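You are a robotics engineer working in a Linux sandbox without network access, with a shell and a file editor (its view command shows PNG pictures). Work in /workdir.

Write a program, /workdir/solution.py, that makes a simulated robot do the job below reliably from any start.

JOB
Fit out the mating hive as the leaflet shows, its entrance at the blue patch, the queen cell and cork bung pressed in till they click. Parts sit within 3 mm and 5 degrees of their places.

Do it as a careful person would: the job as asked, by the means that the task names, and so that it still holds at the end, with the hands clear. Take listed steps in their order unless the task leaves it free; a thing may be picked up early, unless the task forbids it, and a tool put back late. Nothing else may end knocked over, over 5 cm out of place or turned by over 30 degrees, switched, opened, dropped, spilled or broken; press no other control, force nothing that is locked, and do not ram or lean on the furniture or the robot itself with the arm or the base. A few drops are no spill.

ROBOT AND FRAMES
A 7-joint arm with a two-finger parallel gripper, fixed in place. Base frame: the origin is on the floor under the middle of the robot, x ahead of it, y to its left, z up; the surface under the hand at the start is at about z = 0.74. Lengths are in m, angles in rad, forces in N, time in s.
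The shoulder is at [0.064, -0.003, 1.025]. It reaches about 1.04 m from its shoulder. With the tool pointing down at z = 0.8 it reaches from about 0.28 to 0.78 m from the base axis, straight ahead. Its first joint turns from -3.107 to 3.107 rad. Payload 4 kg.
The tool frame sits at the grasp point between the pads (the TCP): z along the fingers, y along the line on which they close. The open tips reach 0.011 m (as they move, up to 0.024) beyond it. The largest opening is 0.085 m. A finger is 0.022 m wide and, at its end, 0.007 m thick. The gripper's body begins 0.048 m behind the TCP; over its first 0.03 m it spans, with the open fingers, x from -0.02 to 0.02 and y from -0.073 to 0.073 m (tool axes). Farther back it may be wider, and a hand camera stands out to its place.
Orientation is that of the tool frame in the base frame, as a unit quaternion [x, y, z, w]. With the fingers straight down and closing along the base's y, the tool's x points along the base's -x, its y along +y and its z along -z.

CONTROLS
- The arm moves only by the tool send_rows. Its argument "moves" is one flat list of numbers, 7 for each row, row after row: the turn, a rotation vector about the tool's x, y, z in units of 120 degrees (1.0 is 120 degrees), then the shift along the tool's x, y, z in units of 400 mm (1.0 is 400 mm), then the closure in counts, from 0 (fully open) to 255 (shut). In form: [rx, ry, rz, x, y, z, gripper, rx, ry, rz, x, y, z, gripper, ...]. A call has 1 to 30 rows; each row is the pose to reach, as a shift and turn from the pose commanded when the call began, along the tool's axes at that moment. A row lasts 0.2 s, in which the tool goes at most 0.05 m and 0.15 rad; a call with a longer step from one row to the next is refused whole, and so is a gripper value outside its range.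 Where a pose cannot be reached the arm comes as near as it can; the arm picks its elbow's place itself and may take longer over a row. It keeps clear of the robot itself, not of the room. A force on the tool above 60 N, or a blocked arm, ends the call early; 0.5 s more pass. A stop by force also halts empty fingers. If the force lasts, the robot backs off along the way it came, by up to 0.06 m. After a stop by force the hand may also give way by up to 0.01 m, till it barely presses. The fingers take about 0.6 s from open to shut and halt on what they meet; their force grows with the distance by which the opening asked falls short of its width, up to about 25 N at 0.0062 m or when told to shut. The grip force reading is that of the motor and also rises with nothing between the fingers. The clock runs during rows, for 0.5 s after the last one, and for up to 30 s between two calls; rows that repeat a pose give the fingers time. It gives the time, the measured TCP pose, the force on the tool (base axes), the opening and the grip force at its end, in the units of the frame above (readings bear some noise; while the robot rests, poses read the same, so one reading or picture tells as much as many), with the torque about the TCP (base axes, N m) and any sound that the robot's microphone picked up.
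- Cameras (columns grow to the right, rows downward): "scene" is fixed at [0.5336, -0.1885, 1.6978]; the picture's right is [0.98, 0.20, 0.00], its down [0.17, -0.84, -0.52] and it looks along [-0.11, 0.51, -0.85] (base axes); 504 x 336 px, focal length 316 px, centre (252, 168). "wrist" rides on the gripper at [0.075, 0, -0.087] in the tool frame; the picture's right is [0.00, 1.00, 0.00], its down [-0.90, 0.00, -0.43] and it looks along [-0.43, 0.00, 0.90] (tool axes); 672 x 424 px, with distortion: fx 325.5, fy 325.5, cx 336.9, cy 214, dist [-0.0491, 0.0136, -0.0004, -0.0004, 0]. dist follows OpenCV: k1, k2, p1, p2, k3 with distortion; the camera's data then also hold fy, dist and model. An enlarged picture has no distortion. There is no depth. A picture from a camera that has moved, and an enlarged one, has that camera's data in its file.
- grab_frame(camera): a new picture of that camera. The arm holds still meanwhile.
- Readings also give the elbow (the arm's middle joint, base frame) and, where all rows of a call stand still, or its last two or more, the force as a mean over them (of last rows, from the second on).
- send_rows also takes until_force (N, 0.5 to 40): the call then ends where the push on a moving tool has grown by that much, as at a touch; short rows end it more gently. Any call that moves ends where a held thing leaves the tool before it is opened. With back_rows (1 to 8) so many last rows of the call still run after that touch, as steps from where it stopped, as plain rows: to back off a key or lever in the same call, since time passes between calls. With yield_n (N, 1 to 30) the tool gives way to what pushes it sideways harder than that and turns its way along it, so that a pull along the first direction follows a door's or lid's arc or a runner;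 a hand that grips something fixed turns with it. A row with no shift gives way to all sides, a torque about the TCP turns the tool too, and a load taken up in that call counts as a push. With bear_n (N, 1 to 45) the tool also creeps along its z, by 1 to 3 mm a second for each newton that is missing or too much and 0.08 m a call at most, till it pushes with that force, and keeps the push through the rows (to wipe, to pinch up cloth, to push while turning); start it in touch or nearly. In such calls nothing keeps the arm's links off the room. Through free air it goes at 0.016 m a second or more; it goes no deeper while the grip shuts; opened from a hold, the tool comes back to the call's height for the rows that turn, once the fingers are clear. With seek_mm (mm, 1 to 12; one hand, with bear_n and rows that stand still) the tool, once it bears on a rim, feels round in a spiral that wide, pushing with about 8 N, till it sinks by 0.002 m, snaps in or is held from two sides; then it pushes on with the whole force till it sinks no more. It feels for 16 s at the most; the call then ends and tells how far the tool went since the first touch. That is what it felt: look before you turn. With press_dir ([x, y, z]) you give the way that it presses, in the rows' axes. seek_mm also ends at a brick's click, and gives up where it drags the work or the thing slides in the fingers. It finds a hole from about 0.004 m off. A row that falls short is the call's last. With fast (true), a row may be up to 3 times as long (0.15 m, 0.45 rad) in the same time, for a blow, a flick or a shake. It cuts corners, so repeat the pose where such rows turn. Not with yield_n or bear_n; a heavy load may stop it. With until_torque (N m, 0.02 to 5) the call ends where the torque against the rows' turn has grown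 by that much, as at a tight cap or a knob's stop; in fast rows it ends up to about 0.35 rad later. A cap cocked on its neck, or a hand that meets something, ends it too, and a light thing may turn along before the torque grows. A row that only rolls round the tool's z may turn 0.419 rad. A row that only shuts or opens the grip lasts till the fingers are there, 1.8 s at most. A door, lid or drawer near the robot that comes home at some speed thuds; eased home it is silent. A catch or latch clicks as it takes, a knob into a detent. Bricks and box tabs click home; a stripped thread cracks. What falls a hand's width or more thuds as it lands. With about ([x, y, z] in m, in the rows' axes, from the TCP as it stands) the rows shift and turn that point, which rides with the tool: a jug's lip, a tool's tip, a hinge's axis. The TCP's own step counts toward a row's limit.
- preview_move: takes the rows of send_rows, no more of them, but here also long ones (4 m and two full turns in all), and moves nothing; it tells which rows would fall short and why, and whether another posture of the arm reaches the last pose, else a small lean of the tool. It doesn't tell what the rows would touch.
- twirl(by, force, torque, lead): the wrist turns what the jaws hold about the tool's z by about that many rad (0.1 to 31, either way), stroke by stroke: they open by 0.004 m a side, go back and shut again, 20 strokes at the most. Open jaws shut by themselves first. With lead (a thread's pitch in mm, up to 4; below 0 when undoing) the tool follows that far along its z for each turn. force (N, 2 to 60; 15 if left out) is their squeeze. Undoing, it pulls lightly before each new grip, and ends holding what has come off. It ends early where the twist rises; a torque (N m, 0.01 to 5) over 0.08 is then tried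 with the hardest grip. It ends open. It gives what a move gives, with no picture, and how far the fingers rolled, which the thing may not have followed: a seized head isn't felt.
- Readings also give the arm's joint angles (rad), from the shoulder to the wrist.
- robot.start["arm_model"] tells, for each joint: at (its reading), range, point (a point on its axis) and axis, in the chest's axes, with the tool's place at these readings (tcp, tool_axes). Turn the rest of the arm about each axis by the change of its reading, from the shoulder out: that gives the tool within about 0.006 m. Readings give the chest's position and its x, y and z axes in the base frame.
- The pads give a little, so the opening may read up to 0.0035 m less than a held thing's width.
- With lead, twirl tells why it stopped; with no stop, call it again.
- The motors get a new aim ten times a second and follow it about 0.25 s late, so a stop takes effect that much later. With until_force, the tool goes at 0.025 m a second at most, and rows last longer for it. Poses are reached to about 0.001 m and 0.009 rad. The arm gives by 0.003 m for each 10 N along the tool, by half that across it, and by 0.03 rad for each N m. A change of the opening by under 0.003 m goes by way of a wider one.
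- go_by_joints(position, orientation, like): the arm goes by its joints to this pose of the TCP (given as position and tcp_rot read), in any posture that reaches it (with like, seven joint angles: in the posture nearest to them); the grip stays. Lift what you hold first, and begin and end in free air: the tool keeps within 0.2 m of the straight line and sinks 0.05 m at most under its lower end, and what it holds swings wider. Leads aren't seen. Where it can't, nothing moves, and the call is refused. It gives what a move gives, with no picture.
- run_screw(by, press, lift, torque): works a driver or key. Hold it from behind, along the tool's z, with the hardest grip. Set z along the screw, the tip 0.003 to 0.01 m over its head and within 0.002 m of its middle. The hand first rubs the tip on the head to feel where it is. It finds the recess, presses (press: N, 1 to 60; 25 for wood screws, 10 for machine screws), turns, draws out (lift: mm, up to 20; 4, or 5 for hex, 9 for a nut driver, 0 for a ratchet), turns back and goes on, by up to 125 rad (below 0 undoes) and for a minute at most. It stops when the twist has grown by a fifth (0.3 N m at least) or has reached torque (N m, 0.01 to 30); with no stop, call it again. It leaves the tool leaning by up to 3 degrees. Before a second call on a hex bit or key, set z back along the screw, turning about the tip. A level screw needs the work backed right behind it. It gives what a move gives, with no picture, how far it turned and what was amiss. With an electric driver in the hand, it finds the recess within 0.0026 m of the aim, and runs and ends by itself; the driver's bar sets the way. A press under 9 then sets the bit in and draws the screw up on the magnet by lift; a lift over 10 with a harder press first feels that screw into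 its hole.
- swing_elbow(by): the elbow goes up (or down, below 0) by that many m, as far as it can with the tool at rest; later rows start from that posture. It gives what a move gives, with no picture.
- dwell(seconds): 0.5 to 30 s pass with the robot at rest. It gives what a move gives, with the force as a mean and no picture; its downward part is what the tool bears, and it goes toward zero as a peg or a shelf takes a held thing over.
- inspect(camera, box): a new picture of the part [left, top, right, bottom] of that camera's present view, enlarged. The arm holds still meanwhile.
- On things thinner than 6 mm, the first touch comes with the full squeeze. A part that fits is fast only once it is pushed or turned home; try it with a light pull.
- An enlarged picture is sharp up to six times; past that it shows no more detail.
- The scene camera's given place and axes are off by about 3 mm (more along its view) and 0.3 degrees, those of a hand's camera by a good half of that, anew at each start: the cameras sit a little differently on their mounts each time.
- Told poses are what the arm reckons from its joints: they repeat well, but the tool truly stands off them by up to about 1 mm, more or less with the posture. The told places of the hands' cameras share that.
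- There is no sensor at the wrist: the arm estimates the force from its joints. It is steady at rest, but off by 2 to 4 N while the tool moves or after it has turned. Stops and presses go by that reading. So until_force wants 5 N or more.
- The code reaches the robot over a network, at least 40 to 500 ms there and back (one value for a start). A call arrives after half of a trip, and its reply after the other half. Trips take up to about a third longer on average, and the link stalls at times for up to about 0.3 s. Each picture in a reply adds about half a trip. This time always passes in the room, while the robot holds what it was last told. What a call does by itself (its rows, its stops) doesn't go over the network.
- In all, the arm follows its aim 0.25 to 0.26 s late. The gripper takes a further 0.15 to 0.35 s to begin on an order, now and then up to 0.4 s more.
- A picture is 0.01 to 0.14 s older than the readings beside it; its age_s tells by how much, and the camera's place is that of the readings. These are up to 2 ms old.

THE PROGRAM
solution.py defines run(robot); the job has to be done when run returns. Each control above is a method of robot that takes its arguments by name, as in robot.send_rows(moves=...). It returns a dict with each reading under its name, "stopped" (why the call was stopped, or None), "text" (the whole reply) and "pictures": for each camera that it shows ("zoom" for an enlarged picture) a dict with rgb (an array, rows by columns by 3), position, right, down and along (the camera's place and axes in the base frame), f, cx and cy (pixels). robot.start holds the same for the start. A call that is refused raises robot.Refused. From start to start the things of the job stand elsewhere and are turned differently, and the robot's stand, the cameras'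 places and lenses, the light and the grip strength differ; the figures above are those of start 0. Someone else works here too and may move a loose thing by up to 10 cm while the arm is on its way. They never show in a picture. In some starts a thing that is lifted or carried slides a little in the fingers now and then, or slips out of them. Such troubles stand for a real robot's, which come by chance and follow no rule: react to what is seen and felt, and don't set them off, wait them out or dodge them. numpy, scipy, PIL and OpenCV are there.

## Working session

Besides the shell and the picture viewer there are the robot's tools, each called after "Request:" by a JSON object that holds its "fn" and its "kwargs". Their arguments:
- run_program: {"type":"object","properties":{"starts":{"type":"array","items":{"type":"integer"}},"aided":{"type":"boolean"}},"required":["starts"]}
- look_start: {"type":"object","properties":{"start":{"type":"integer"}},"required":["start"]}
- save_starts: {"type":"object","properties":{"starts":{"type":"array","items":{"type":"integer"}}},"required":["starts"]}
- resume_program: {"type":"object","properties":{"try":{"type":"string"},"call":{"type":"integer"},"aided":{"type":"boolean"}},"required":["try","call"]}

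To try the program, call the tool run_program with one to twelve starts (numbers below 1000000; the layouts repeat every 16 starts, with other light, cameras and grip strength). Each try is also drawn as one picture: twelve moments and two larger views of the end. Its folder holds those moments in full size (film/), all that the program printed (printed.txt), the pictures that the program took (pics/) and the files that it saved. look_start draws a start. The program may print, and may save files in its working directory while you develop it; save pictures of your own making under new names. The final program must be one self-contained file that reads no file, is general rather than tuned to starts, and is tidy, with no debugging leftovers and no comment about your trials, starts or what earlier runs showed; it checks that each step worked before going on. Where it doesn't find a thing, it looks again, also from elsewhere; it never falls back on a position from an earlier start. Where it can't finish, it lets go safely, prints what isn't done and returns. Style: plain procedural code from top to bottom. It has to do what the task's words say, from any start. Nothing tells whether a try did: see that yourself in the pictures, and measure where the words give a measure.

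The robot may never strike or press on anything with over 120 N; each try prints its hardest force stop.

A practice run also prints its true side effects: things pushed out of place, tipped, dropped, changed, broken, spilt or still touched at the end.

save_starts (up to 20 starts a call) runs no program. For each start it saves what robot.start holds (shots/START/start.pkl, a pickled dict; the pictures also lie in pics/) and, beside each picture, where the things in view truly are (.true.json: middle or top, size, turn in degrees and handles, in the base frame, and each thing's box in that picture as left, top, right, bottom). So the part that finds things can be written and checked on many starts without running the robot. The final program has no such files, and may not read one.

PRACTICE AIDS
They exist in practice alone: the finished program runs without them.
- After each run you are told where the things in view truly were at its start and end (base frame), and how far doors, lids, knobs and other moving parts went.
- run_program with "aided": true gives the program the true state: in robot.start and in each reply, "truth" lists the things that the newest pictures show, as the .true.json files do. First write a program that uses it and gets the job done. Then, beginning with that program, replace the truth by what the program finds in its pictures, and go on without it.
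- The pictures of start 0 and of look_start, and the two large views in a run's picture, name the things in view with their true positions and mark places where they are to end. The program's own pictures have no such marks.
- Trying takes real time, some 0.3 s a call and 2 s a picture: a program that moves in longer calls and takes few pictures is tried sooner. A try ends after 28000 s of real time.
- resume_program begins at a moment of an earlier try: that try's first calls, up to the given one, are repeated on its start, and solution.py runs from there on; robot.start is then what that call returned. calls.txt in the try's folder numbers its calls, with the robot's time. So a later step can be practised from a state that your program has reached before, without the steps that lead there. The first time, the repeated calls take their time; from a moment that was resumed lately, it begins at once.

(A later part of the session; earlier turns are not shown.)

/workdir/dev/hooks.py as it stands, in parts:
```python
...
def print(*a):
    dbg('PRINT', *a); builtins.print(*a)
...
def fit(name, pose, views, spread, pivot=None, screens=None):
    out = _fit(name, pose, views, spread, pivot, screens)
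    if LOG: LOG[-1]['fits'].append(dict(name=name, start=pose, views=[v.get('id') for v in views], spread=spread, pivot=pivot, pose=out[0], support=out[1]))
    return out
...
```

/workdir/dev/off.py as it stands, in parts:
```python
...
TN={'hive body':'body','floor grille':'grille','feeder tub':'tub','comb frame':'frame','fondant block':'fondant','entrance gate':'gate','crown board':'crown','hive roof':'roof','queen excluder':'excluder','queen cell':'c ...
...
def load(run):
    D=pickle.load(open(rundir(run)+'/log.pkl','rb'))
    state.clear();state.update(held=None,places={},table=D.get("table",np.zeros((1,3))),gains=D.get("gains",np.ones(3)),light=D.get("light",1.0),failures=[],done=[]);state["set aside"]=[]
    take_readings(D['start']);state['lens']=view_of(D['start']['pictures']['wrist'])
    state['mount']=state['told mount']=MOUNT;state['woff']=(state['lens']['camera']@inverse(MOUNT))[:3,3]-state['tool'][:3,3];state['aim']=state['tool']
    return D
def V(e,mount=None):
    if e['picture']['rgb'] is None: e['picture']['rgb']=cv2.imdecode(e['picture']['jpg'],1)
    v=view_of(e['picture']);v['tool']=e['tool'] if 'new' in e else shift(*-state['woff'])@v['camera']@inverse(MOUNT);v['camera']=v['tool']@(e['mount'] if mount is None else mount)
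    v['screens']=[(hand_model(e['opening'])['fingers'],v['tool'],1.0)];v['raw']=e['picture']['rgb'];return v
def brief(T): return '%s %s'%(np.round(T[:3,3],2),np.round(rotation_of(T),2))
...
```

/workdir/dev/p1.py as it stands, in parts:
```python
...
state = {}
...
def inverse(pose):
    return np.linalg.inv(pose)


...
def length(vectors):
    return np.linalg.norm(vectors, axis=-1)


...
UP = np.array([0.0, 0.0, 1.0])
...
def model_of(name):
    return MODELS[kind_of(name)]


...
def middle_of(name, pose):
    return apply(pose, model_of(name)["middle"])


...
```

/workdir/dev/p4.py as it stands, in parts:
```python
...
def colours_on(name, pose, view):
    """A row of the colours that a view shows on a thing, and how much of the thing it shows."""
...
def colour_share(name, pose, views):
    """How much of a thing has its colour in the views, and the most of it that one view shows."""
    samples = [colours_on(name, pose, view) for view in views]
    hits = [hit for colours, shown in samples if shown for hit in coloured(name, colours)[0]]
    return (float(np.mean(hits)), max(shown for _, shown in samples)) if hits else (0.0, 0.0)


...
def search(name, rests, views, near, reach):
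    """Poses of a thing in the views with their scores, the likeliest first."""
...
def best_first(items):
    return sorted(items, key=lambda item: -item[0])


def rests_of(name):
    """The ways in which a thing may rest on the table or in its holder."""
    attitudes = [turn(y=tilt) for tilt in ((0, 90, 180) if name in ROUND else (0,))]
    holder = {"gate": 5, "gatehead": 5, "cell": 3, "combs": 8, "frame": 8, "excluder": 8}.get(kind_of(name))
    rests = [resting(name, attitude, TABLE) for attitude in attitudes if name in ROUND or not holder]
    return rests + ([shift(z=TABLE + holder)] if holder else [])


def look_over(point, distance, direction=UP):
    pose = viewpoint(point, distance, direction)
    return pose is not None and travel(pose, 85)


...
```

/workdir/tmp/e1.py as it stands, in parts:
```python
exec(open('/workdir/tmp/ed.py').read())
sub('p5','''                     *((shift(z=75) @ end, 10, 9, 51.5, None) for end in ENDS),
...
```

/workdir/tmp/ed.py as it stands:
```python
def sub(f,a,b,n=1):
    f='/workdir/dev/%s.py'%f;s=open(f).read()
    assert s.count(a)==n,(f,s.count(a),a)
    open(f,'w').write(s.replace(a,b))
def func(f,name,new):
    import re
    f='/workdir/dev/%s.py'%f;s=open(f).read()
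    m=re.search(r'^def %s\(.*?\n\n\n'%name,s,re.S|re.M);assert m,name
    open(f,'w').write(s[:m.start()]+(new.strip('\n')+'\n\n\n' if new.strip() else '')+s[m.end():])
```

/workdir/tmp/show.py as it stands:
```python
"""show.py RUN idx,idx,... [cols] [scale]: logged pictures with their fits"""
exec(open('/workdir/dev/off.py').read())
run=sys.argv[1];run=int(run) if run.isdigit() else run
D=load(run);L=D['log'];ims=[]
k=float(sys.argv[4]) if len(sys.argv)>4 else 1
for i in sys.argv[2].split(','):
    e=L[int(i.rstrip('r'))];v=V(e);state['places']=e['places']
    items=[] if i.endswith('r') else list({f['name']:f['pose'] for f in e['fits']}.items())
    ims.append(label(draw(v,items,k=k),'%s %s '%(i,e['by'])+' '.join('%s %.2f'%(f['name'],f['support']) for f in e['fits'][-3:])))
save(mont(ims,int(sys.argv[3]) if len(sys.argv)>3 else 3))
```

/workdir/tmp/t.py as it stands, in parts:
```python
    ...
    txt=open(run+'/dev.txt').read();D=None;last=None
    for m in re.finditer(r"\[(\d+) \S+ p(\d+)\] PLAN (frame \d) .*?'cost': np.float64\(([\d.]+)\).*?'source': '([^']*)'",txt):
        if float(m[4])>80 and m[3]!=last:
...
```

Request:
{"fn": "run_program", "kwargs": {"starts": [200,201,202,203,204,205,206,207,208,209,210,211], "aided": true}}

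```text
start 200: the program ran to its end; ended at 1267 s after 721 calls; force stops 0; side effects: none; picture: runs/045_start200/film.png
truly, at the start (base frame, m): hive body middle [0.594, 0.338, 0.79], turned 87.0 degrees; floor grille middle [0.332, 0.094, 0.748], turned -88.0 degrees; feeder tub middle [0.379, -0.195, 0.786], turned -101.0 degrees; comb frame middle [0.555, -0.215, 0.788], turned -90.0 degrees; fondant block middle [0.393, -0.089, 0.78], turned -91.0 degrees; comb frame middle [0.555, -0.255, 0.788], turned -90.0 degrees; comb frame middle [0.555, -0.295, 0.788], turned -90.0 degrees; comb frame middle [0.555, -0.335, 0.788], turned -90.0 degrees; entrance gate middle [0.325, -0.005, 0.771], turned -90.0 degrees; comb frame middle [0.555, -0.375, 0.788], turned -90.0 degrees; crown board middle [0.382, -0.388, 0.753], turned -93.0 degrees; hive roof middle [0.376, 0.313, 0.769], turned -92.0 degrees; queen excluder middle [0.555, -0.422, 0.796], turned -90.0 degrees; queen cell middle [0.481, 0.191, 0.759], turned -173.0 degrees; cork bung middle [0.421, -0.015, 0.75], turned 41.0 degrees
truly, at the end (base frame, m): hive body middle [0.551, -0.019, 0.82], turned -90.0 degrees; entrance gate middle [0.484, 0.016, 0.796], turned 90.0 degrees; hive roof middle [0.556, -0.019, 0.891], turned 90.0 degrees; leaflet middle [0.836, -0.021, 0.873], turned -85.0 degrees
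The hive is fitted out.

start 201: the program ran to its end; ended at 1307 s after 669 calls; force stops 0; side effects: none; picture: runs/045_start201/film.png
truly, at the start (base frame, m): hive body middle [0.299, 0.761, 0.79], turned -60.0 degrees; floor grille middle [0.28, 0.339, 0.748], turned -45.0 degrees; feeder tub middle [0.482, 0.188, 0.786], turned -51.0 degrees; comb frame middle [0.651, 0.276, 0.788], turned -45.0 degrees; fondant block middle [0.419, 0.229, 0.78], turned -37.0 degrees; comb frame middle [0.679, 0.247, 0.788], turned -45.0 degrees; comb frame middle [0.707, 0.219, 0.788], turned -45.0 degrees; comb frame middle [0.735, 0.191, 0.788], turned -45.0 degrees; entrance gate middle [0.339, 0.262, 0.771], turned -45.0 degrees; comb frame middle [0.764, 0.162, 0.788], turned -45.0 degrees; crown board middle [0.616, 0.055, 0.753], turned -50.0 degrees; hive roof middle [0.096, 0.665, 0.769], turned -44.0 degrees; queen excluder middle [0.797, 0.129, 0.796], turned -45.0 degrees; queen cell middle [0.267, 0.534, 0.759], turned -103.0 degrees; cork bung middle [0.346, 0.518, 0.75], turned -115.0 degrees
truly, at the end (base frame, m): hive body middle [0.509, 0.41, 0.82], turned -45.0 degrees; entrance gate middle [0.438, 0.388, 0.796], turned -45.0 degrees; hive roof middle [0.512, 0.414, 0.891], turned 135.0 degrees; leaflet middle [0.722, 0.491, 0.873], turned -49.0 degrees
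The hive is fitted out.

start 202: the program ran to its end; ended at 1257 s after 784 calls; force stops 0; side effects: none; picture: runs/045_start202/film.png
truly, at the start (base frame, m): hive body middle [0.596, 0.391, 0.79], turned 86.0 degrees; floor grille middle [0.343, 0.141, 0.748], turned -101.0 degrees; feeder tub middle [0.354, -0.195, 0.786], turned -117.0 degrees; comb frame middle [0.555, -0.215, 0.788], turned -90.0 degrees; fondant block middle [0.387, -0.072, 0.78], turned -136.0 degrees; comb frame middle [0.555, -0.255, 0.788], turned -90.0 degrees; comb frame middle [0.555, -0.295, 0.788], turned -90.0 degrees; comb frame middle [0.555, -0.335, 0.788], turned -90.0 degrees; entrance gate middle [0.325, -0.005, 0.771], turned -90.0 degrees; comb frame middle [0.555, -0.375, 0.788], turned -90.0 degrees; crown board middle [0.374, -0.446, 0.753], turned -97.0 degrees; hive roof middle [0.379, 0.372, 0.769], turned 89.0 degrees; queen excluder middle [0.555, -0.422, 0.796], turned -90.0 degrees; queen cell middle [0.45, 0.133, 0.759], turned -10.0 degrees; cork bung middle [0.405, 0.023, 0.75], turned 4.0 degrees
truly, at the end (base frame, m): hive body middle [0.551, -0.019, 0.82], turned -90.0 degrees; entrance gate middle [0.484, 0.015, 0.796], turned -90.0 degrees; hive roof middle [0.556, -0.02, 0.891], turned -90.0 degrees; leaflet middle [0.843, 0.029, 0.873], turned -81.0 degrees
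The hive is fitted out.

start 203: the program ran to its end; ended at 1052 s after 668 calls; force stops 0; side effects: none; picture: runs/045_start203/film.png
truly, at the start (base frame, m): hive body middle [0.193, 0.729, 0.79], turned -49.0 degrees; floor grille middle [0.15, 0.386, 0.748], turned -41.0 degrees; feeder tub middle [0.638, 0.379, 0.786], turned -137.0 degrees; comb frame middle [0.544, 0.311, 0.788], turned -45.0 degrees; fondant block middle [0.346, 0.224, 0.78], turned -46.0 degrees; comb frame middle [0.573, 0.283, 0.788], turned -45.0 degrees; comb frame middle [0.601, 0.255, 0.788], turned -45.0 degrees; comb frame middle [0.629, 0.226, 0.788], turned -45.0 degrees; entrance gate middle [0.233, 0.297, 0.771], turned -45.0 degrees; comb frame middle [0.658, 0.198, 0.788], turned -45.0 degrees; crown board middle [0.523, 0.083, 0.753], turned -41.0 degrees; hive roof middle [0.039, 0.602, 0.769], turned -53.0 degrees; queen excluder middle [0.691, 0.165, 0.796], turned -45.0 degrees; queen cell middle [0.223, 0.428, 0.762], turned 45.0 degrees; cork bung middle [0.316, 0.313, 0.75], turned 133.0 degrees
truly, at the end (base frame, m): hive body middle [0.403, 0.446, 0.82], turned -45.0 degrees; entrance gate middle [0.331, 0.424, 0.796], turned -45.0 degrees; hive roof middle [0.406, 0.45, 0.891], turned -45.0 degrees; leaflet middle [0.615, 0.641, 0.873], turned -53.0 degrees
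The hive is fitted out.

start 204: the program ran to its end; ended at 1321 s after 804 calls; force stops 0; side effects: none; picture: runs/045_start204/film.png
truly, at the start (base frame, m): hive body middle [0.214, 0.802, 0.79], turned -122.0 degrees; floor grille middle [0.129, 0.407, 0.748], turned -52.0 degrees; feeder tub middle [0.361, 0.251, 0.786], turned -58.0 degrees; comb frame middle [0.509, 0.346, 0.788], turned -45.0 degrees; fondant block middle [0.29, 0.32, 0.78], turned 160.0 degrees; comb frame middle [0.537, 0.318, 0.788], turned -45.0 degrees; comb frame middle [0.566, 0.29, 0.788], turned -45.0 degrees; comb frame middle [0.594, 0.262, 0.788], turned -45.0 degrees; entrance gate middle [0.198, 0.332, 0.771], turned -45.0 degrees; comb frame middle [0.622, 0.233, 0.788], turned -45.0 degrees; crown board middle [0.515, 0.112, 0.753], turned -40.0 degrees; hive roof middle [0.028, 0.627, 0.769], turned -49.0 degrees; queen excluder middle [0.656, 0.2, 0.796], turned -45.0 degrees; queen cell middle [0.187, 0.463, 0.762], turned 45.0 degrees; cork bung middle [0.269, 0.398, 0.75], turned 52.0 degrees; leaflet middle [0.55, 0.641, 0.873], turned -34.0 degrees
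truly, at the end (base frame, m): hive body middle [0.367, 0.481, 0.82], turned -45.0 degrees; entrance gate middle [0.295, 0.46, 0.796], turned -45.0 degrees; hive roof middle [0.37, 0.486, 0.891], turned -45.0 degrees; leaflet middle [0.55, 0.641, 0.873], turned -34.0 degrees
The hive is fitted out.

start 205: the program ran to its end; ended at 1595 s after 950 calls; force stops 0; side effects: none; picture: runs/045_start205/film.png
truly, at the start (base frame, m): hive body middle [0.293, 0.667, 0.79], turned -61.0 degrees; floor grille middle [0.277, 0.323, 0.748], turned -46.0 degrees; feeder tub middle [0.478, 0.183, 0.786], turned -49.0 degrees; comb frame middle [0.651, 0.276, 0.788], turned -45.0 degrees; fondant block middle [0.416, 0.229, 0.78], turned 145.0 degrees; comb frame middle [0.679, 0.247, 0.788], turned -45.0 degrees; comb frame middle [0.707, 0.219, 0.788], turned -45.0 degrees; comb frame middle [0.735, 0.191, 0.788], turned -45.0 degrees; entrance gate middle [0.339, 0.262, 0.771], turned -45.0 degrees; comb frame middle [0.764, 0.162, 0.788], turned -45.0 degrees; crown board middle [0.616, 0.052, 0.753], turned -42.0 degrees; hive roof middle [0.152, 0.52, 0.769], turned -45.0 degrees; queen excluder middle [0.797, 0.129, 0.796], turned -45.0 degrees; queen cell middle [0.329, 0.392, 0.762], turned 45.0 degrees; cork bung middle [0.391, 0.3, 0.75], turned -128.0 degrees
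truly, at the end (base frame, m): hive body middle [0.509, 0.411, 0.82], turned -45.0 degrees; entrance gate middle [0.438, 0.389, 0.796], turned -45.0 degrees; hive roof middle [0.513, 0.415, 0.891], turned 135.0 degrees; leaflet middle [0.762, 0.56, 0.873], turned -55.0 degrees
The hive is fitted out.

start 206: the program ran to its end; ended at 1174 s after 697 calls; force stops 0; side effects: none; picture: runs/045_start206/film.png
truly, at the start (base frame, m): hive body middle [0.593, 0.346, 0.79], turned -93.0 degrees; floor grille middle [0.343, 0.144, 0.748], turned -93.0 degrees; feeder tub middle [0.371, -0.128, 0.786], turned -83.0 degrees; comb frame middle [0.555, -0.165, 0.788], turned -90.0 degrees; fondant block middle [0.348, -0.016, 0.78], turned -87.0 degrees; comb frame middle [0.555, -0.205, 0.788], turned -90.0 degrees; comb frame middle [0.555, -0.245, 0.788], turned -90.0 degrees; comb frame middle [0.555, -0.285, 0.788], turned -90.0 degrees; comb frame middle [0.555, -0.325, 0.788], turned -90.0 degrees; crown board middle [0.384, -0.358, 0.753], turned -89.0 degrees; hive roof middle [0.39, 0.36, 0.769], turned -93.0 degrees; queen excluder middle [0.555, -0.372, 0.796], turned -90.0 degrees; queen cell middle [0.41, 0.145, 0.762], turned 0.0 degrees; cork bung middle [0.42, 0.082, 0.75], turned 19.0 degrees; leaflet middle [0.837, -0.043, 0.873], turned -77.0 degrees
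truly, at the end (base frame, m): hive body middle [0.551, 0.031, 0.82], turned -90.0 degrees; hive roof middle [0.556, 0.032, 0.891], turned -90.0 degrees; leaflet middle [0.837, -0.043, 0.873], turned -77.0 degrees
The hive is fitted out.

start 207: the program ran to its end; ended at 1729 s after 998 calls; force stops 0; side effects: none; picture: runs/045_start207/film.png
truly, at the start (base frame, m): hive body middle [0.171, 0.718, 0.79], turned -59.0 degrees; floor grille middle [0.174, 0.375, 0.748], turned -45.0 degrees; feeder tub middle [0.426, 0.127, 0.786], turned 133.0 degrees; comb frame middle [0.545, 0.311, 0.788], turned -45.0 degrees; fondant block middle [0.358, 0.248, 0.78], turned -87.0 degrees; comb frame middle [0.573, 0.283, 0.788], turned -45.0 degrees; comb frame middle [0.601, 0.254, 0.788], turned -45.0 degrees; comb frame middle [0.629, 0.226, 0.788], turned -45.0 degrees; entrance gate middle [0.233, 0.297, 0.771], turned -45.0 degrees; comb frame middle [0.658, 0.198, 0.788], turned -45.0 degrees; crown board middle [0.61, -0.018, 0.753], turned 141.0 degrees; hive roof middle [0.048, 0.547, 0.769], turned -45.0 degrees; queen excluder middle [0.691, 0.164, 0.796], turned -45.0 degrees; queen cell middle [0.206, 0.466, 0.752], turned -133.0 degrees; cork bung middle [0.298, 0.347, 0.75], turned 12.0 degrees
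truly, at the end (base frame, m): hive body middle [0.403, 0.446, 0.82], turned -45.0 degrees; hive roof middle [0.406, 0.45, 0.891], turned -45.0 degrees; leaflet middle [0.685, 0.545, 0.873], turned -65.0 degrees
The hive is fitted out.

start 208: the program ran to its end; ended at 1024 s after 656 calls; force stops 0; side effects: none; picture: runs/045_start208/film.png
truly, at the start (base frame, m): hive body middle [0.164, 0.793, 0.79], turned 131.0 degrees; floor grille middle [0.201, 0.41, 0.748], turned -50.0 degrees; feeder tub middle [0.41, 0.248, 0.786], turned -43.0 degrees; comb frame middle [0.58, 0.346, 0.788], turned -45.0 degrees; fondant block middle [0.341, 0.273, 0.78], turned -47.0 degrees; comb frame middle [0.608, 0.318, 0.788], turned -45.0 degrees; comb frame middle [0.636, 0.29, 0.788], turned -45.0 degrees; comb frame middle [0.665, 0.262, 0.788], turned -45.0 degrees; entrance gate middle [0.269, 0.332, 0.771], turned -45.0 degrees; comb frame middle [0.693, 0.233, 0.788], turned -45.0 degrees; crown board middle [0.551, 0.117, 0.753], turned -43.0 degrees; hive roof middle [0.051, 0.634, 0.769], turned -45.0 degrees; queen excluder middle [0.726, 0.2, 0.796], turned -45.0 degrees; queen cell middle [0.258, 0.463, 0.762], turned 45.0 degrees; cork bung middle [0.334, 0.386, 0.75], turned 36.0 degrees
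truly, at the end (base frame, m): hive body middle [0.438, 0.481, 0.82], turned -45.0 degrees; entrance gate middle [0.366, 0.459, 0.796], turned -45.0 degrees; hive roof middle [0.442, 0.485, 0.891], turned -44.0 degrees; leaflet middle [0.604, 0.614, 0.873], turned -38.0 degrees
The hive is fitted out.

start 209: the program ran to its end; ended at 5184 s after 2161 calls; force stops 0; side effects: none; picture: runs/045_start209/film.png
truly, at the start (base frame, m): hive body middle [0.271, 0.647, 0.79], turned -44.0 degrees; floor grille middle [0.238, 0.383, 0.748], turned -49.0 degrees; feeder tub middle [0.47, 0.197, 0.786], turned -53.0 degrees; comb frame middle [0.615, 0.311, 0.788], turned -45.0 degrees; fondant block middle [0.395, 0.269, 0.78], turned -50.0 degrees; comb frame middle [0.644, 0.283, 0.788], turned -45.0 degrees; comb frame middle [0.672, 0.254, 0.788], turned -45.0 degrees; comb frame middle [0.7, 0.226, 0.788], turned -45.0 degrees; entrance gate middle [0.304, 0.297, 0.771], turned -45.0 degrees; comb frame middle [0.728, 0.198, 0.788], turned -45.0 degrees; crown board middle [0.632, 0.07, 0.753], turned -47.0 degrees; hive roof middle [0.113, 0.562, 0.769], turned -45.0 degrees; queen excluder middle [0.762, 0.164, 0.796], turned -45.0 degrees; queen cell middle [0.308, 0.355, 0.759], turned 67.0 degrees; cork bung middle [0.39, 0.349, 0.75], turned 159.0 degrees
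truly, at the end (base frame, m): hive body middle [0.271, 0.647, 0.79], turned -44.0 degrees; floor grille middle [0.229, 0.394, 0.748], turned -50.0 degrees; feeder tub middle [0.47, 0.197, 0.786], turned -53.0 degrees; comb frame middle [0.615, 0.311, 0.788], turned -45.0 degrees; fondant block middle [0.395, 0.269, 0.78], turned -50.0 degrees; comb frame middle [0.644, 0.283, 0.788], turned -45.0 degrees; comb frame middle [0.672, 0.254, 0.788], turned -45.0 degrees; comb frame middle [0.7, 0.226, 0.788], turned -45.0 degrees; entrance gate middle [0.304, 0.297, 0.771], turned -45.0 degrees; comb frame middle [0.728, 0.198, 0.788], turned -45.0 degrees; crown board middle [0.632, 0.07, 0.753], turned -47.0 degrees; hive roof middle [0.113, 0.563, 0.769], turned -45.0 degrees; queen excluder middle [0.762, 0.164, 0.796], turned -45.0 degrees; queen cell middle [0.308, 0.355, 0.759], turned 67.0 degrees; cork bung middle [0.39, 0.349, 0.75], turned 159.0 degrees
Not fitted: grille, body, gate, excluder, tub, fondant, frame 1, frame 2, frame 3, frame 4, frame 5, crown, cell, bung, roof

start 210: the program ran to its end; ended at 2015 s after 1180 calls; force stops 0; side effects: none; picture: runs/045_start210/film.png
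truly, at the start (base frame, m): hive body middle [0.532, 0.32, 0.79], turned -87.0 degrees; floor grille middle [0.285, 0.168, 0.748], turned -100.0 degrees; feeder tub middle [0.303, -0.105, 0.786], turned 91.0 degrees; comb frame middle [0.505, -0.165, 0.788], turned -90.0 degrees; fondant block middle [0.333, -0.034, 0.78], turned -84.0 degrees; comb frame middle [0.505, -0.205, 0.788], turned -90.0 degrees; comb frame middle [0.505, -0.245, 0.788], turned -90.0 degrees; comb frame middle [0.505, -0.285, 0.788], turned -90.0 degrees; entrance gate middle [0.275, 0.045, 0.771], turned -90.0 degrees; comb frame middle [0.505, -0.325, 0.788], turned -90.0 degrees; crown board middle [0.346, -0.312, 0.753], turned -88.0 degrees; hive roof middle [0.338, 0.399, 0.769], turned -89.0 degrees; queen excluder middle [0.505, -0.372, 0.796], turned -90.0 degrees; queen cell middle [0.363, 0.07, 0.759], turned -57.0 degrees; cork bung middle [0.366, 0.039, 0.75], turned -8.0 degrees; leaflet middle [0.78, 0.011, 0.873], turned -106.0 degrees
truly, at the end (base frame, m): hive body middle [0.501, 0.031, 0.82], turned -90.0 degrees; entrance gate middle [0.434, 0.066, 0.796], turned 90.0 degrees; hive roof middle [0.506, 0.031, 0.891], turned -90.0 degrees; leaflet middle [0.78, 0.011, 0.873], turned -106.0 degrees
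The hive is fitted out.

start 211: the program ran to its end; ended at 1518 s after 888 calls; force stops 0; side effects: none; picture: runs/045_start211/film.png
truly, at the start (base frame, m): hive body middle [0.241, 0.764, 0.79], turned -46.0 degrees; floor grille middle [0.226, 0.416, 0.748], turned -49.0 degrees; feeder tub middle [0.446, 0.209, 0.786], turned -48.0 degrees; comb frame middle [0.58, 0.346, 0.788], turned -45.0 degrees; fondant block middle [0.369, 0.329, 0.78], turned -62.0 degrees; comb frame middle [0.608, 0.318, 0.788], turned -45.0 degrees; comb frame middle [0.636, 0.29, 0.788], turned -45.0 degrees; comb frame middle [0.665, 0.261, 0.788], turned -45.0 degrees; entrance gate middle [0.269, 0.332, 0.771], turned -45.0 degrees; comb frame middle [0.693, 0.233, 0.788], turned -45.0 degrees; crown board middle [0.615, 0.072, 0.753], turned -38.0 degrees; hive roof middle [0.07, 0.641, 0.769], turned -41.0 degrees; queen excluder middle [0.726, 0.2, 0.796], turned -45.0 degrees; queen cell middle [0.235, 0.579, 0.759], turned -128.0 degrees; cork bung middle [0.453, 0.65, 0.75], turned 95.0 degrees
truly, at the end (base frame, m): hive body middle [0.438, 0.481, 0.82], turned -45.0 degrees; entrance gate middle [0.367, 0.458, 0.796], turned -45.0 degrees; hive roof middle [0.442, 0.485, 0.891], turned -45.0 degrees; leaflet middle [0.681, 0.633, 0.873], turned -43.0 degrees
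The hive is fitted out.
```

```bash
cd /workdir; export OMP_NUM_THREADS=1 OPENBLAS_NUM_THREADS=1; grep -v "steady\|>>\| base \|elbow" runs/045_start209/dev.txt | sed "s/np.float64//g; s/'//g" | cut -c1-170 | head -60; python3 tmp/acc.py 045
```

```text
[9 24s p1] confirm floor [((0.59), [497.5 430.6 770.6] [  0.06   0.07 -45.18]), ((0.47), [523.7 404.2 770.5] [  0.17   0.02 -45.13])]
[13 29s p3] gains [1.02 1.   0.99] 1.0787648359176096
[36 71s p10] mount [0.9 0.5 1.9] [-0.02 -0.11 -0.21] [494.8 431.7 769.4] [  0.     0.   -45.01]
[37 71s p10] leaflet 0.5 [ 51. 241. -30.] [ 0.  0. -9.]
[37 71s p10] LEAFLET [ 43.6 231.  -30.2] [-0.11  0.02 -7.3 ]
[41 85s p11] confirm body [((0.64), [274.4 651.2 739.2] [  0.13   0.13 -44.37]), ((0.49), [266.5 658.8 739.7] [ -0.05  -0.08 135.62])]
[46 95s p12] confirm roof [((0.93), [112.8 563.  739.4] [ -0.02   0.05 -44.43]), ((0.66), [ 97.2 578.2 739.5] [ -0.     0.06 -44.43])]
[50 106s p13] confirm crown [((0.92), [632.3  70.1 739.7] [  0.01  -0.03 -46.47]), ((0.59), [646.1  55.7 739.9] [  0.     0.01 133.53])]
[53 115s p14] confirm combs [((0.75), [671.8 255.1 747.7] [ -0.02   0.08 -44.91]), ((0.63), [668.9 252.3 747.5] [  0.13  -0.07 135.12])]
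[57 125s p15] confirm tub [((0.76), [469.4 197.7 740. ] [  0.08   0.02 -53.42]), ((0.52), [455.8 187.6 740. ] [  0.07   0.02 -53.43])]
[61 133s p16] confirm fondant [((0.8), [394.9 269.5 740. ] [ -0.01  -0.01 130.26]), ((0.46), [383.6 260.1 740. ] [  0.    -0.01 -49.89])]
[65 145s p17] confirm gatehead [((0.81), [303.8 296.8 745. ] [ -0.     0.01 134.93]), ((0.58), [296.4 304.3 745. ] [ -0.    -0.   -45.33])]
[68 153s p18] confirm grille [((0.75), [238.1 382.5 739.7] [  0.07   0.06 130.56]), ((0.54), [245.8 373.6 739.8] [ -0.04   0.01 -49.42])]
[72 173s p19] confirm bung [((0.83), [390.6 349.  740.1] [  -0.      0.   -134.88]), ((0.52), [390.2 348.5 760. ] [-117.35 -136.49   -0.  ])]
[75 192s p20] confirm cell [((0.61), [307.7 354.5 778.1] [152.49  95.62   0.02]), ((0.45), [310.3 324.1 752. ] [-64.96  71.95  64.96])]
[79 201s p21] confirm block [((0.91), [293.6 427.6 740. ] [ 0. -0. 45.])]
[80 201s p21] leaflet 0.56 [ 44. 241. -30.] [ 0.  0. -9.]
[80 201s p21] PLAN grille {pose: [ 0.  0. 30.] [180.   0.   0.], width: 8, cost: (3.0961077981698364), name: grille, source: [238.1 382.5 739.7] [  0.07   0.06 130.56], t
[84 211s p22]   wide fondant 0.92 0.4
[84 211s p22]   wide grille 0.45 4.0
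[84 211s p22]   wide bung 0.79 1.1
[84 211s p22]   wide cell 0.46 0.7
[88 218s p23]  seen grille [-0.4 -0.1 -0. ] [-0.02  0.26  0.19] 0.7 joints [ 64.  36.  -0. 110.   0.  34.  66.]
[91 224s p23]  down None [0.1 0.6 0.2] [-0.29 -0.04  0.03] [1.6 0.6 0.4]
[92 226s p23]  shut 8.1 30.9 [0.1 0.4 0.2] [-0.29 -0.04  0.03] [ 0.6 -0.4  0. ]
[93 229s p23]  lifted None 8.1 [-0.4  0.9  0.1]
[97 236s p24]  in hand grille [-0.   0.1  0.1] [ 0.13 -0.22  0.06] 0.8 5
[102 245s p24]  inserted True 0 [ 0.1  0.7 -5.9] [-0.   -0.11  0.17] [ 0.1 -1.5  0.4] False
[104 247s p25]  in hand grille [0.1 0.  0.2] [ 0.08 -0.1  -0.04] 0.85 5
[105 265s p25]  felt round [-0.4  0.2 -4.2] [-0.35 -0.46 -1.79] [ 1.4 -1.3  7.5] False
[110 272s p26]  in hand grille [-0.3 -0.1  0.3] [-0.15  2.08  0.08] 0.81 5
[115 281s p26]  inserted True 0 [ 0.6  0.5 -5.5] [ 0.07 -0.55  0.13] [ 0.3  0.6 -0.3] False
[117 283s p27]  in hand grille [-0.1  0.  -0. ] [-0.11  0.38  0.01] 0.77 5
[118 301s p27]  felt round [-1.2  0.2 -5.3] [-0.58 -0.82 -1.64] [-1.8  0.2  6.9] False
[123 308s p28]  in hand grille [-0.1  0.  -0.1] [-0.02  0.78  0.01] 0.78 5
[128 317s p28]  inserted True 0 [ 0.5  1.2 -5.6] [ 0.04 -0.26  0.01] [ 0.4 -1.5 -2.1] False
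[130 319s p29]  in hand grille [-0.  -0.   0.2] [-0.07 -0.02  0.08] 0.82 5
[131 337s p29]  felt round [-3.6  2.  -6.1] [-0.63  0.13  0.78] [0.3 1.3 4.6] False
[136 344s p30]  in hand grille [-0.  -0.  -0.1] [0.02 0.1  0.1 ] 0.81 5
[141 353s p30]  inserted True 0 [ 0.2 -0.5 -5.6] [-0.21 -0.26 -0.09] [-1.6 -1.4 -0.4] False
[143 354s p31]  in hand grille [ 0.1 -0.   0.2] [-0.06 -0.11 -0.02] 0.79 5
[144 373s p31]  felt round [-4.  -0.4 -6. ] [-0.89 -1.12 -1.32] [2.2 3.6 7. ] False
[149 379s p32]  in hand grille [-0.2 -0.  -0.5] [-0.08  0.62 -0.04] 0.75 5
[154 388s p32]  inserted True 0 [-0.3  0.6 -5.7] [-0.13 -0.24 -0.01] [-0.6 -0.2  1.9] False
[156 390s p33]  in hand grille [0.2 0.1 0.3] [ 0.07  0.12 -0.12] 0.79 5
[157 404s p33]  felt round [-8.3  6.2 -6.9] [-1.07 -0.33  0.95] [1.5 0.9 6.6] False
[162 411s p34]  in hand grille [-0.1 -0.  -0.3] [0.06 0.2  0.15] 0.8 5
[167 420s p34]  inserted True 0 [ 1.7  0.5 -5.9] [-0.02 -0.05 -0.39] [0.2 0.4 2.1] False
[169 422s p35]  in hand grille [0.1 0.1 0.2] [ 0.11 -0.28  0.03] 0.75 5
[170 440s p35]  felt round [-3.6  1.5 -6.3] [-0.87  0.05 -3.9 ] [3.9 1.3 9. ] False
[176 451s p36]  in hand grille [-0.1 -0.1 -0.3] [-0.35  0.91 -0.11] 0.79 5
[178 456s p36]  set down [-0.7 -0.4 -0.2] [-0.22  0.07  0.19] [ 0.1  0.8 -0.3]
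[182 463s p36] FIND AGAIN grille [238.4 381.9 739.8] [  0.05  -0.21 130.36]
[198 486s p41]   sighted grille [238. 382. 770.] [((0.53), [242.1 386.4 739.8] [  0.08  -0.03 -49.75]), ((0.5), [231.1 382.4 739.8] [  0.06   0.11 130.27]), ((0.47), [221
[227 545s p50]   closely grille 9 [((0.64), [238.  382.4 740.1] [  0.15   0.02 130.38]), ((0.51), [230.3 391.5 740.2] [  0.02   0.03 130.37]), ((0.47), [249.4 368.9 740.3
[227 545s p50] PLAN grille {pose: [ 0.  0. 30.] [180.   0.   0.], width: 8, cost: (3.257742112818336), name: grille, source: [238.  382.4 740.1] [  0.15   0.02 130.38], t
[231 568s p51]   wide fondant 0.91 0.4
[231 568s p51]   wide bung 0.83 1.1
[231 568s p51]   wide cell 0.44 0.8
[231 568s p51]   wide grille 0.46 0.7
est      n 11 mean [-0.6  0.1 -0.1] sd [0.6 0.6] max [1.5 1.2 0.6] >2.5: 0 >3: 0 | vs body max [1.2 0.9] >2.5: 0 >3: 0 []
est0     n 11 mean [-0.1 -0.8  0. ] sd [0.7 0.4] max [1.1 1.4 0.4] >2.5: 0 >3: 0 | vs body max [1.7 2.3] >2.5: 0 >3: 0 []
grille   n 11 mean [-0.2 -0.1 -0.5] sd [0.5 0.6] max [1.2 1.  0.5] >2.5: 0 >3: 0 | vs body max [1.8 1.5] >2.5: 0 >3: 0 []
body     n 11 mean [-0.6  0.4  0. ] sd [0.3 0.5] max [1. 1. 0.] >2.5: 0 >3: 0 | vs body max [0. 0.] >2.5: 0 >3: 0 []
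gate     n 11 mean [-0.6  0.3  0. ] sd [0.6 0.4] max [1.7 1.2 0. ] >2.5: 0 >3: 0 | vs body max [1.1 0.6] >2.5: 0 >3: 0 []
excluder n 11 mean [-0.5  0.4  0. ] sd [0.6 0.9] max [2. 2. 0.] >2.5: 1 >3: 0 | vs body max [1. 1.] >2.5: 0 >3: 0 []
tub      n 11 mean [-0.8 -0.1  0. ] sd [0.9 0.5] max [2.5 1.1 0. ] >2.5: 1 >3: 0 | vs body max [2. 1.] >2.5: 0 >3: 0 []
fondant  n 11 mean [-0.5  0.1  0. ] sd [0.7 0.9] max [1.8 1.8 0. ] >2.5: 1 >3: 0 | vs body max [1.2 1.5] >2.5: 0 >3: 0 []
frame    n 55 mean [-0.7  0.3  0. ] sd [0.6 0.8] max [2.  1.9 0. ] >2.5: 0 >3: 0 | vs body max [1.2 1.5] >2.5: 0 >3: 0 []
crown    n 11 mean [-0.5  0.1  0. ] sd [0.7 0.8] max [1.4 1.6 0. ] >2.5: 0 >3: 0 | vs body max [1.  1.5] >2.5: 0 >3: 0 []
cell     n 11 mean [-0.3  0.1  0. ] sd [0.7 0.8] max [1.4 1.6 0. ] >2.5: 0 >3: 0 | vs body max [1.4 1.5] >2.5: 0 >3: 0 []
bung     n 11 mean [-0.4  0.4  0. ] sd [0.6 1. ] max [1.2 1.7 0. ] >2.5: 0 >3: 0 | vs body max [1.  1.5] >2.5: 0 >3: 0 []
roof     n 11 mean [-1.   0.6  0. ] sd [0.6 0.4] max [2.  1.2 0. ] >2.5: 0 >3: 0 | vs body max [1.4 0.7] >2.5: 0 >3: 0 | vs crown [1.4 1.4] []
```

```bash
cd /workdir; export OMP_NUM_THREADS=1 OPENBLAS_NUM_THREADS=1; sed -n '/^def look_over/,/^def side_by_side/p;/^def confirm/,/^def find_leaflet/p' dev/p4.py; sed -n '/^def solve_mount/,$p' dev/p2.py; grep -h "confirm floor" runs/0[34]*/dev.txt | sed "s/np.float64//g; s/'//g" | python3 -c "
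import sys,re
print(sorted(float(re.search(r'\(\(([\d.]+)\)',l)[1]) for l in sys.stdin if '((' in l))"; grep " base " runs/045_start209/dev.txt | head -3; python3 tmp/show.py 045_start209 0r,1,3r,24 2 0.9
```

```text
def look_over(point, distance, direction=UP):
    pose = viewpoint(point, distance, direction)
    return pose is not None and travel(pose, 85)


def side_by_side(points, steps):
def confirm(name, rests, candidates):
    """Look closely at the candidates, at doubtful ones from two sides, till one proves to be the thing.  Note its place."""
    tried = []
    for _, pose in candidates:
        middle = middle_of(name, pose)
        if len(tried) == 4 or any(length(middle - other) < 15 for other in tried):
            continue
        tried.append(middle)
        side = pose[:3, 1] * np.sign(pose[:3, 1] @ (SHOULDER - middle)) if name == "gatehead" else 0
        for aslant in (0, unit(np.cross(UP, SHOULDER - middle))):
            if look_over(middle, 260 + model_of(name)["size"] / 3, UP + 0.45 * (side + aslant)):
                found = best_first(search(name, rests, [snap(corners_of(name, pose), 25)], middle, 20))
                dbg('confirm', name, [(round(s, 2), brief(p)) for s, p in found[:2]])
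                if not found or found[0][0] < 0.6 * SURE:
                    break
                if found[0][0] > SURE:
                    state["places"][name] = found[0][1]
                    return True
    return False


def hunt(name, near, reach):
    """Search for a thing round a point, from more and more places."""
    state["places"].pop(name, None)
    views, rests = [], rests_of(name)
    for k, offset in enumerate([np.zeros(3), *circle(0.7 * reach, 0, count=6)[[0, 2, 4, 1, 3, 5]]]):
        if look_over(np.r_[near[:2], TABLE] + offset, 420):
            views.append(snap())
            if k % 2 == 0 and confirm(name, rests, search(name, rests, views, near, reach)):
                return True
    return False


def find_floor():
    """Sweep the camera round the robot till it sees the floor board, and gauge the camera on it."""
    bearing = polar(state["aim"])[0]
    for swing in (0, -35, 35, -70, 70, -105, 105):
        spot = from_polar((np.clip(bearing + swing, -150, 150), 480, TABLE, 0, 0, 0))[:3, 3]
        if look_over(spot, 520):
            rests = [shift(z=TABLE + FLOOR_HEIGHT)]
            candidates = [found for found in search("floor", rests, [snap()], spot, 450) if found[0] > 0.3]
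            if confirm("floor", rests, candidates[:2]):
                return True
    return False


def find_leaflet(views=()):
def solve_mount(views, hive):
    """The camera's true place on the hand and the hive's pose, from views of the pads and the floor board."""
    on_hand = [dict(view, camera=MOUNT, screens=[]) for view in views]
    pose, _, firmness = fit("pads", np.eye(4), on_hand, (2, 2, 3, 0.4, 0.4, 0.4), screens=[])
    sightings = [("pads", np.eye(4), inverse(MOUNT) @ pose, np.linalg.inv(firmness))]
    for view in views:
        pose, support, firmness = fit("floor", hive, [view], (5, 5, 5, 1, 1, 1))
        if support > 0.5:
            doubt = np.linalg.inv(firmness) + np.diag([0.25, 0.25, 0.3, 0.15, 0.15, 0.05]) ** 2
            sightings.append(("floor", view["tool"], inverse(view["camera"]) @ pose, doubt))

    def poses(values):
        return MOUNT @ shift(*values[:3]) @ turn(*values[3:6]), shift(*values[6:9]) @ turn(z=values[9])

    def misfit(values):
        mount, floor = poses(values)
        errors = [values[:6] / (2, 2, 3, 0.15, 0.15, 0.15)]
        for name, tool, seen, doubt in sightings:
            middle = shift(*MODELS[name]["middle"])
            found, wanted = tool @ mount @ seen @ middle, floor @ middle if name == "floor" else middle
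            error = np.r_[found[:3, 3] - wanted[:3, 3], rotation_of(found @ inverse(wanted))]
            errors.append(np.linalg.solve(np.linalg.cholesky(doubt), error))
        return np.concatenate(errors)

    first = np.r_[np.zeros(6), hive[:3, 3], heading(hive[:3, 0])]
    return poses(least_squares(misfit, first, loss="soft_l1", f_scale=2).x)


[0.12, 0.14, 0.18, 0.23, 0.24, 0.25, 0.26, 0.29, 0.52, 0.52, 0.56, 0.59, 0.64, 0.69, 0.72, 0.76, 0.76, 0.76, 0.77, 0.77, 0.77, 0.77, 0.78, 0.78, 0.78, 0.78, 0.79, 0.79, 0.79, 0.8, 0.8, 0.81, 0.82, 0.82, 0.83, 0.83, 0.83, 0.84, 0.84, 0.85, 0.85, 0.85, 0.86, 0.86, 0.86, 0.86, 0.86, 0.87, 0.87, 0.87, 0.87, 0.88, 0.89, 0.89, 0.89, 0.89, 0.9, 0.9, 0.9, 0.9, 0.9, 0.9, 0.9, 0.91, 0.91, 0.92, 0.92, 0.92, 0.92, 0.92, 0.93, 0.93, 0.93, 0.93, 0.93, 0.93, 0.93, 0.93, 0.93, 0.93, 0.94, 0.94]
[97 236s p24]  base floor [ 0.8 -0.2  0.4] [-0.    0.01  0.06] 0.62 joints [47. 53. -1. 65.  1. 62. 87.]
[110 272s p26]  base floor [ 1.  -0.1  0. ] [-0.    0.01 -0.  ] 0.61 joints [47. 53. -2. 65.  3. 62. 85.]
[123 308s p28]  base floor [ 1.  -0.2  0. ] [-0.    0.    0.01] 0.6 joints [44. 54. -6. 65.  3. 62. 86.]
```

View /workdir/tmp/a.png

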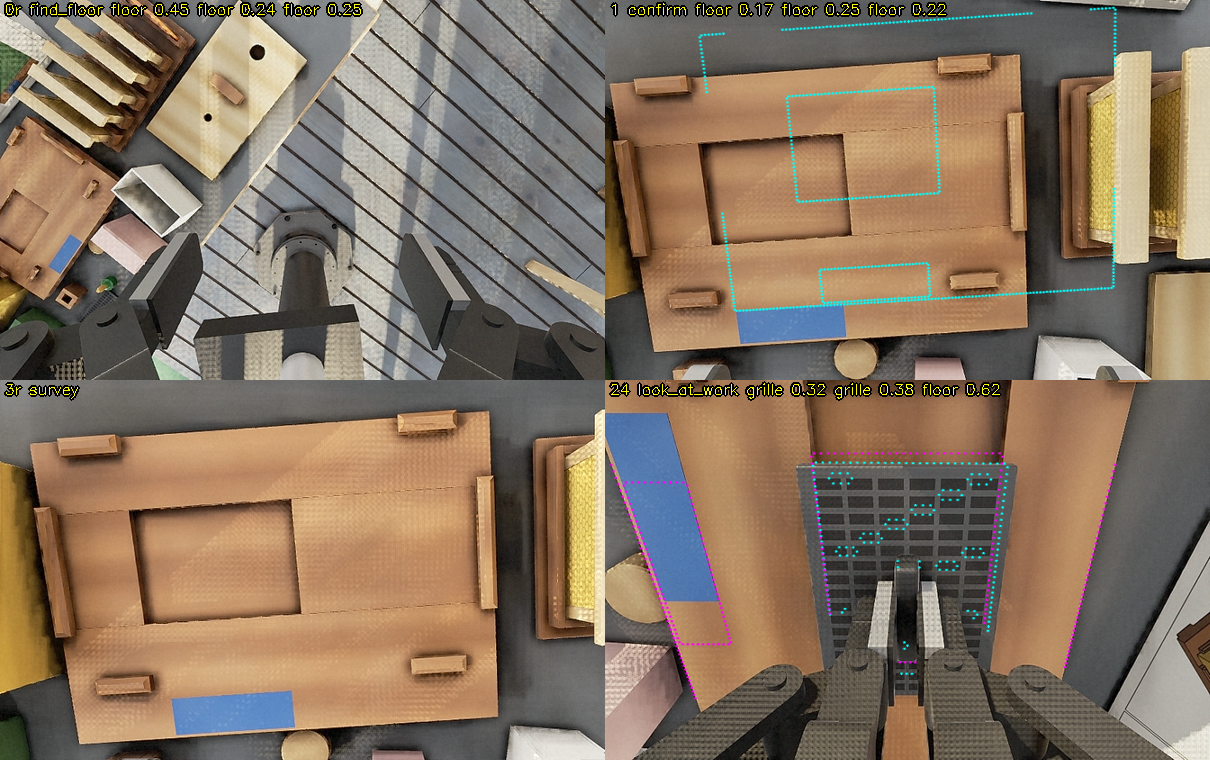

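```bash
cd /workdir; export OMP_NUM_THREADS=1 OPENBLAS_NUM_THREADS=1; cat > tmp/conf.py <<'EOF'
exec(open('/workdir/dev/off.py').read())
N=0;T0=time.time()
for run in [r for p in sys.argv[1:] for r in sorted(glob.glob('runs/%s*'%p))]:
    if not os.path.exists(run+'/log.pkl'): continue
    D=load(run);L=D['log'];g,l=state['gains'],state['light']
    for i,e in enumerate(L[:30]):
        if e['by']=='confirm' and e['fits']:
            name=e['fits'][0]['name']
            if name in ('bung','cell','block','gatehead'): continue
            F=[f for f in e['fits'] if f['name']==name and f['views']==[i]]
            state['places']=dict(e['places']);state['gains'],state['light']=(np.ones(3),1.0) if name=='floor' else (g,l)
            v=V(e);ms=np.array([middle_of(name,f['start']) for f in F]);m=(ms.max(0)+ms.min(0))/2
            a=best_first(search(name,rests_of(name),[v],m,20))[:1];b=best_first(search(name,rests_of(name),[v],m,20+model_of(name)['size']/4))[:1]
            N+=1
            if a and b and max(a[0][0],b[0][0])>0.4 and (length(middle_of(name,a[0][1])-middle_of(name,b[0][1]))>2 or abs(a[0][0]-b[0][0])>0.08 or name=='floor' and b[0][0]<.75):
                later=next((x['places'][name] for x in L[i+1:] if name in x['places'] and x['by']=='take'),None)
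                tr=[np.array(t['centre'])*1000 for t in e['truth'] or [] if TN.get(t['name'])==name] or ([middle_of(name,later)] if later is not None else [m])
                print(run[5:],i,name,[(round(float(s),2),round(float(length(middle_of(name,p)-tr[0])),1)) for s,p in a+b],flush=True)
print(N,'looks',round(time.time()-T0))
EOF
timeout 500 python3 tmp/conf.py 045 044 029 > tmp/o1.txt & timeout 500 python3 tmp/conf.py 039 040 041 > tmp/o2.txt; wait; cat tmp/o1.txt tmp/o2.txt
```

```text
045_start205 1 floor [(0.74, 4.1), (0.74, 4.1)]
045_start209 1 floor [(0.55, 7.5), (0.87, 25.3)]
044_start188 1 floor [(0.51, 2.9), (0.51, 2.9)]
044_start198 1 floor [(0.53, 1.6), (0.53, 1.6)]
029_start159 1 floor [(0.64, 5.1), (0.64, 5.1)]
253 looks 202
040_start162 1 floor [(0.57, 1.9), (0.57, 1.9)]
040_start163 1 floor [(0.7, 2.1), (0.7, 2.1)]
041_start183 1 floor [(0.56, 2.7), (0.56, 2.7)]
292 looks 234
```

```bash
cd /workdir; export OMP_NUM_THREADS=1 OPENBLAS_NUM_THREADS=1; cat > tmp/e.py <<'EOF'
exec(open('/workdir/tmp/ed.py').read())
sub('p4','''    tried = []
    for _, pose in candidates:''','''    tried, size = [], model_of(name)["size"]
    for _, pose in candidates:''')
sub('p4','''look_over(middle, 260 + model_of(name)["size"] / 3, UP + 0.45''','''look_over(middle, 260 + size / 3, UP + 0.45''')
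sub('p4','''25)], middle, 20))''','''25)], middle, max(20, size / 3)))''')
EOF
python3 tmp/e.py; cat > tmp/t.py <<'EOF'
exec(open('/workdir/dev/off.py').read())
R=[]
for run in [r for p in ('029','039','040','041','043','044','045') for r in sorted(glob.glob('runs/%s*'%p))]:
    if not os.path.exists(run+'/log.pkl'): continue
    D=load(run);L=D['log'];state['gains'],state['light']=np.ones(3),1.0
    i=next((i for i,e in enumerate(L) if e['by']=='survey'),None)
    if i is None: continue
    pose=L[i]['places']['floor'];v=V(L[i-1]);state['places']={}
    _,s,_=fit('floor',pose,[v],(1,1,.5,.3,.3,.3));c=colours_on('floor',pose,v)[0]
    hsv=cv2.cvtColor((c/255).astype(np.float32),cv2.COLOR_RGB2HSV)[0]
    R.append((round(colour_share('floor',pose,[v])[0],2),round(float(s),2),run[5:],i,np.percentile(hsv,[15,50,85],axis=0).T.round(2).tolist()))
for r in sorted(R)[:9]: print(r)
print([(r[2],r[3]) for r in R if r[3]>3]);print(np.sort([r[1] for r in R])[:10]);print(np.sort([r[4][0][1] for r in R]).round(),np.sort([r[4][1][1] for r in R])[[0,1,2,-3,-2,-1]])
EOF
python3 tmp/t.py
```

```text
(0.89, 0.59, '045_start209', 2, [[23.65, 25.61, 29.07], [0.52, 0.56, 0.6], [0.49, 0.62, 0.68]])
(0.92, 0.84, '045_start203', 2, [[23.87, 25.51, 26.79], [0.57, 0.62, 0.67], [0.23, 0.31, 0.45]])
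(0.93, 0.89, '045_start208', 2, [[24.28, 25.97, 28.21], [0.59, 0.63, 0.67], [0.44, 0.52, 0.59]])
(0.93, 0.92, '044_start191', 2, [[23.5, 24.72, 26.17], [0.6, 0.65, 0.7], [0.28, 0.47, 0.58]])
(0.94, 0.76, '040_start162', 2, [[22.36, 24.86, 27.6], [0.63, 0.67, 0.7], [0.26, 0.58, 0.69]])
(0.94, 0.78, '044_start199', 2, [[20.92, 22.37, 24.75], [0.62, 0.65, 0.68], [0.45, 0.55, 0.64]])
(0.94, 0.83, '040_start175', 2, [[19.76, 21.71, 22.76], [0.52, 0.55, 0.6], [0.33, 0.37, 0.43]])
(0.94, 0.85, '039_start5021', 2, [[22.4, 23.82, 25.06], [0.57, 0.62, 0.67], [0.33, 0.43, 0.52]])
(0.94, 0.86, '040_start161', 2, [[24.95, 26.24, 28.62], [0.53, 0.59, 0.64], [0.32, 0.5, 0.62]])
[('040_start172', 6), ('041_start182', 6), ('044_start194', 7), ('045_start201', 4)]
[0.53 0.55 0.56 0.59 0.76 0.76 0.77 0.78 0.78 0.78]
[21. 21. 22. 22. 22. 22. 22. 22. 22. 22. 22. 22. 22. 22. 22. 22. 23. 23. 23. 23. 23. 23. 23. 23. 23. 23. 23. 24. 24. 24. 24. 24. 24. 24. 24. 24. 24. 24. 24. 24. 24. 24. 24. 24. 24. 24. 24. 24. 25.
 25. 25. 25. 25. 25. 25. 25. 25. 25. 25. 26. 26. 26. 26. 26. 26. 26. 26. 26. 27. 28. 28. 31.] [0.46 0.47 0.48 0.66 0.67 0.67]
```

```bash
cd /workdir; export OMP_NUM_THREADS=1 OPENBLAS_NUM_THREADS=1; grep -h "\] mount" runs/044_start188/dev.txt runs/044_start198/dev.txt runs/041_start183/dev.txt runs/040_start162/dev.txt runs/029_start159/dev.txt; grep -h "confirm floor" runs/044_start188/dev.txt runs/044_start198/dev.txt runs/041_start183/dev.txt | cut -c1-100; cat > tmp/t.py <<'EOF'
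exec(open('/workdir/dev/off.py').read())
ims=[]
for run in ('044_start188','044_start198','041_start183','040_start162','029_start159'):
    D=load(run);L=D['log'];state['gains'],state['light']=np.ones(3),1.0
    pose=L[2]['places']['floor'];v=V(L[1]);state['places']={}
    print(run,[(round(float(s),2),brief(inverse(pose)@p)) for sp in ((6,6,.5,.3,.3,2),(6,6,3,.3,.3,2)) for p,s,_ in [fit('floor',pose,[v],sp)]])
EOF
python3 tmp/t.py
```

```text
[35 56s p10] mount [ 1.6 -1.3 -4.1] [-0.33  0.01  0.07] [370.5 483.7 770.3] [  0.     0.   -44.95]
[36 51s p10] mount [-1.1 -1.2 -5.2] [-0.1   0.16 -0.12] [406.8 518.5 769.9] [  0.     0.   -45.14]
[36 52s p10] mount [ 0.3  0.8 -5.8] [-0.13 -0.04 -0.06] [406.  448.9 770.3] [  0.     0.   -44.98]
[34 50s p10] mount [-0.7 -0.3  3.5] [ 0.07 -0.04 -0.14] [504.4  29.8 770.1] [ -0.    -0.   -90.09]
[36 50s p10] mount [-0.2  0.5  3.5] [-0.49  0.12 -0.07] [405.5 448.1 770.4] [  0.     0.   -44.99]
[9 19s p1] confirm floor [(np.float64(0.52), '[369.2 486.3 770.3] [  0.38   0.23 -44.85]'), (np.floa
[9 16s p1] confirm floor [(np.float64(0.52), '[407.8 517.2 769.7] [  0.05  -0.07 -45.19]'), (np.floa
[9 19s p1] confirm floor [(np.float64(0.56), '[408.4 449.2 769.3] [  0.15  -0.22 -45.01]'), (np.floa
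044_start188 [(0.69, '[ 0.86 -0.99 -2.69] [ 0.01 -0.19 -0.05]'), (0.92, '[ 0.81 -1.04 -3.95] [-0.07 -0.18 -0.04]')]
044_start198 [(0.53, '[-0.05 -0.04 -0.13] [ 0.06 -0.02 -0.01]'), (0.86, '[-1.58 -1.16 -5.24] [-0.1   0.06 -0.05]')]
041_start183 [(0.56, '[-0.1  -0.08 -0.24] [ 0.13 -0.05 -0.  ]'), (0.93, '[-1.74 -1.11 -5.24] [-0.13  0.   -0.  ]')]
040_start162 [(0.77, '[-0.04  0.08  0.7 ] [-0.12 -0.1   0.02]'), (0.77, '[-0.03  0.09  0.96] [-0.11 -0.09  0.01]')]
029_start159 [(0.76, '[0.03 0.05 0.86] [ 0.01  0.01 -0.01]'), (0.78, '[0.05 0.05 1.2 ] [ 0.02  0.01 -0.01]')]
```

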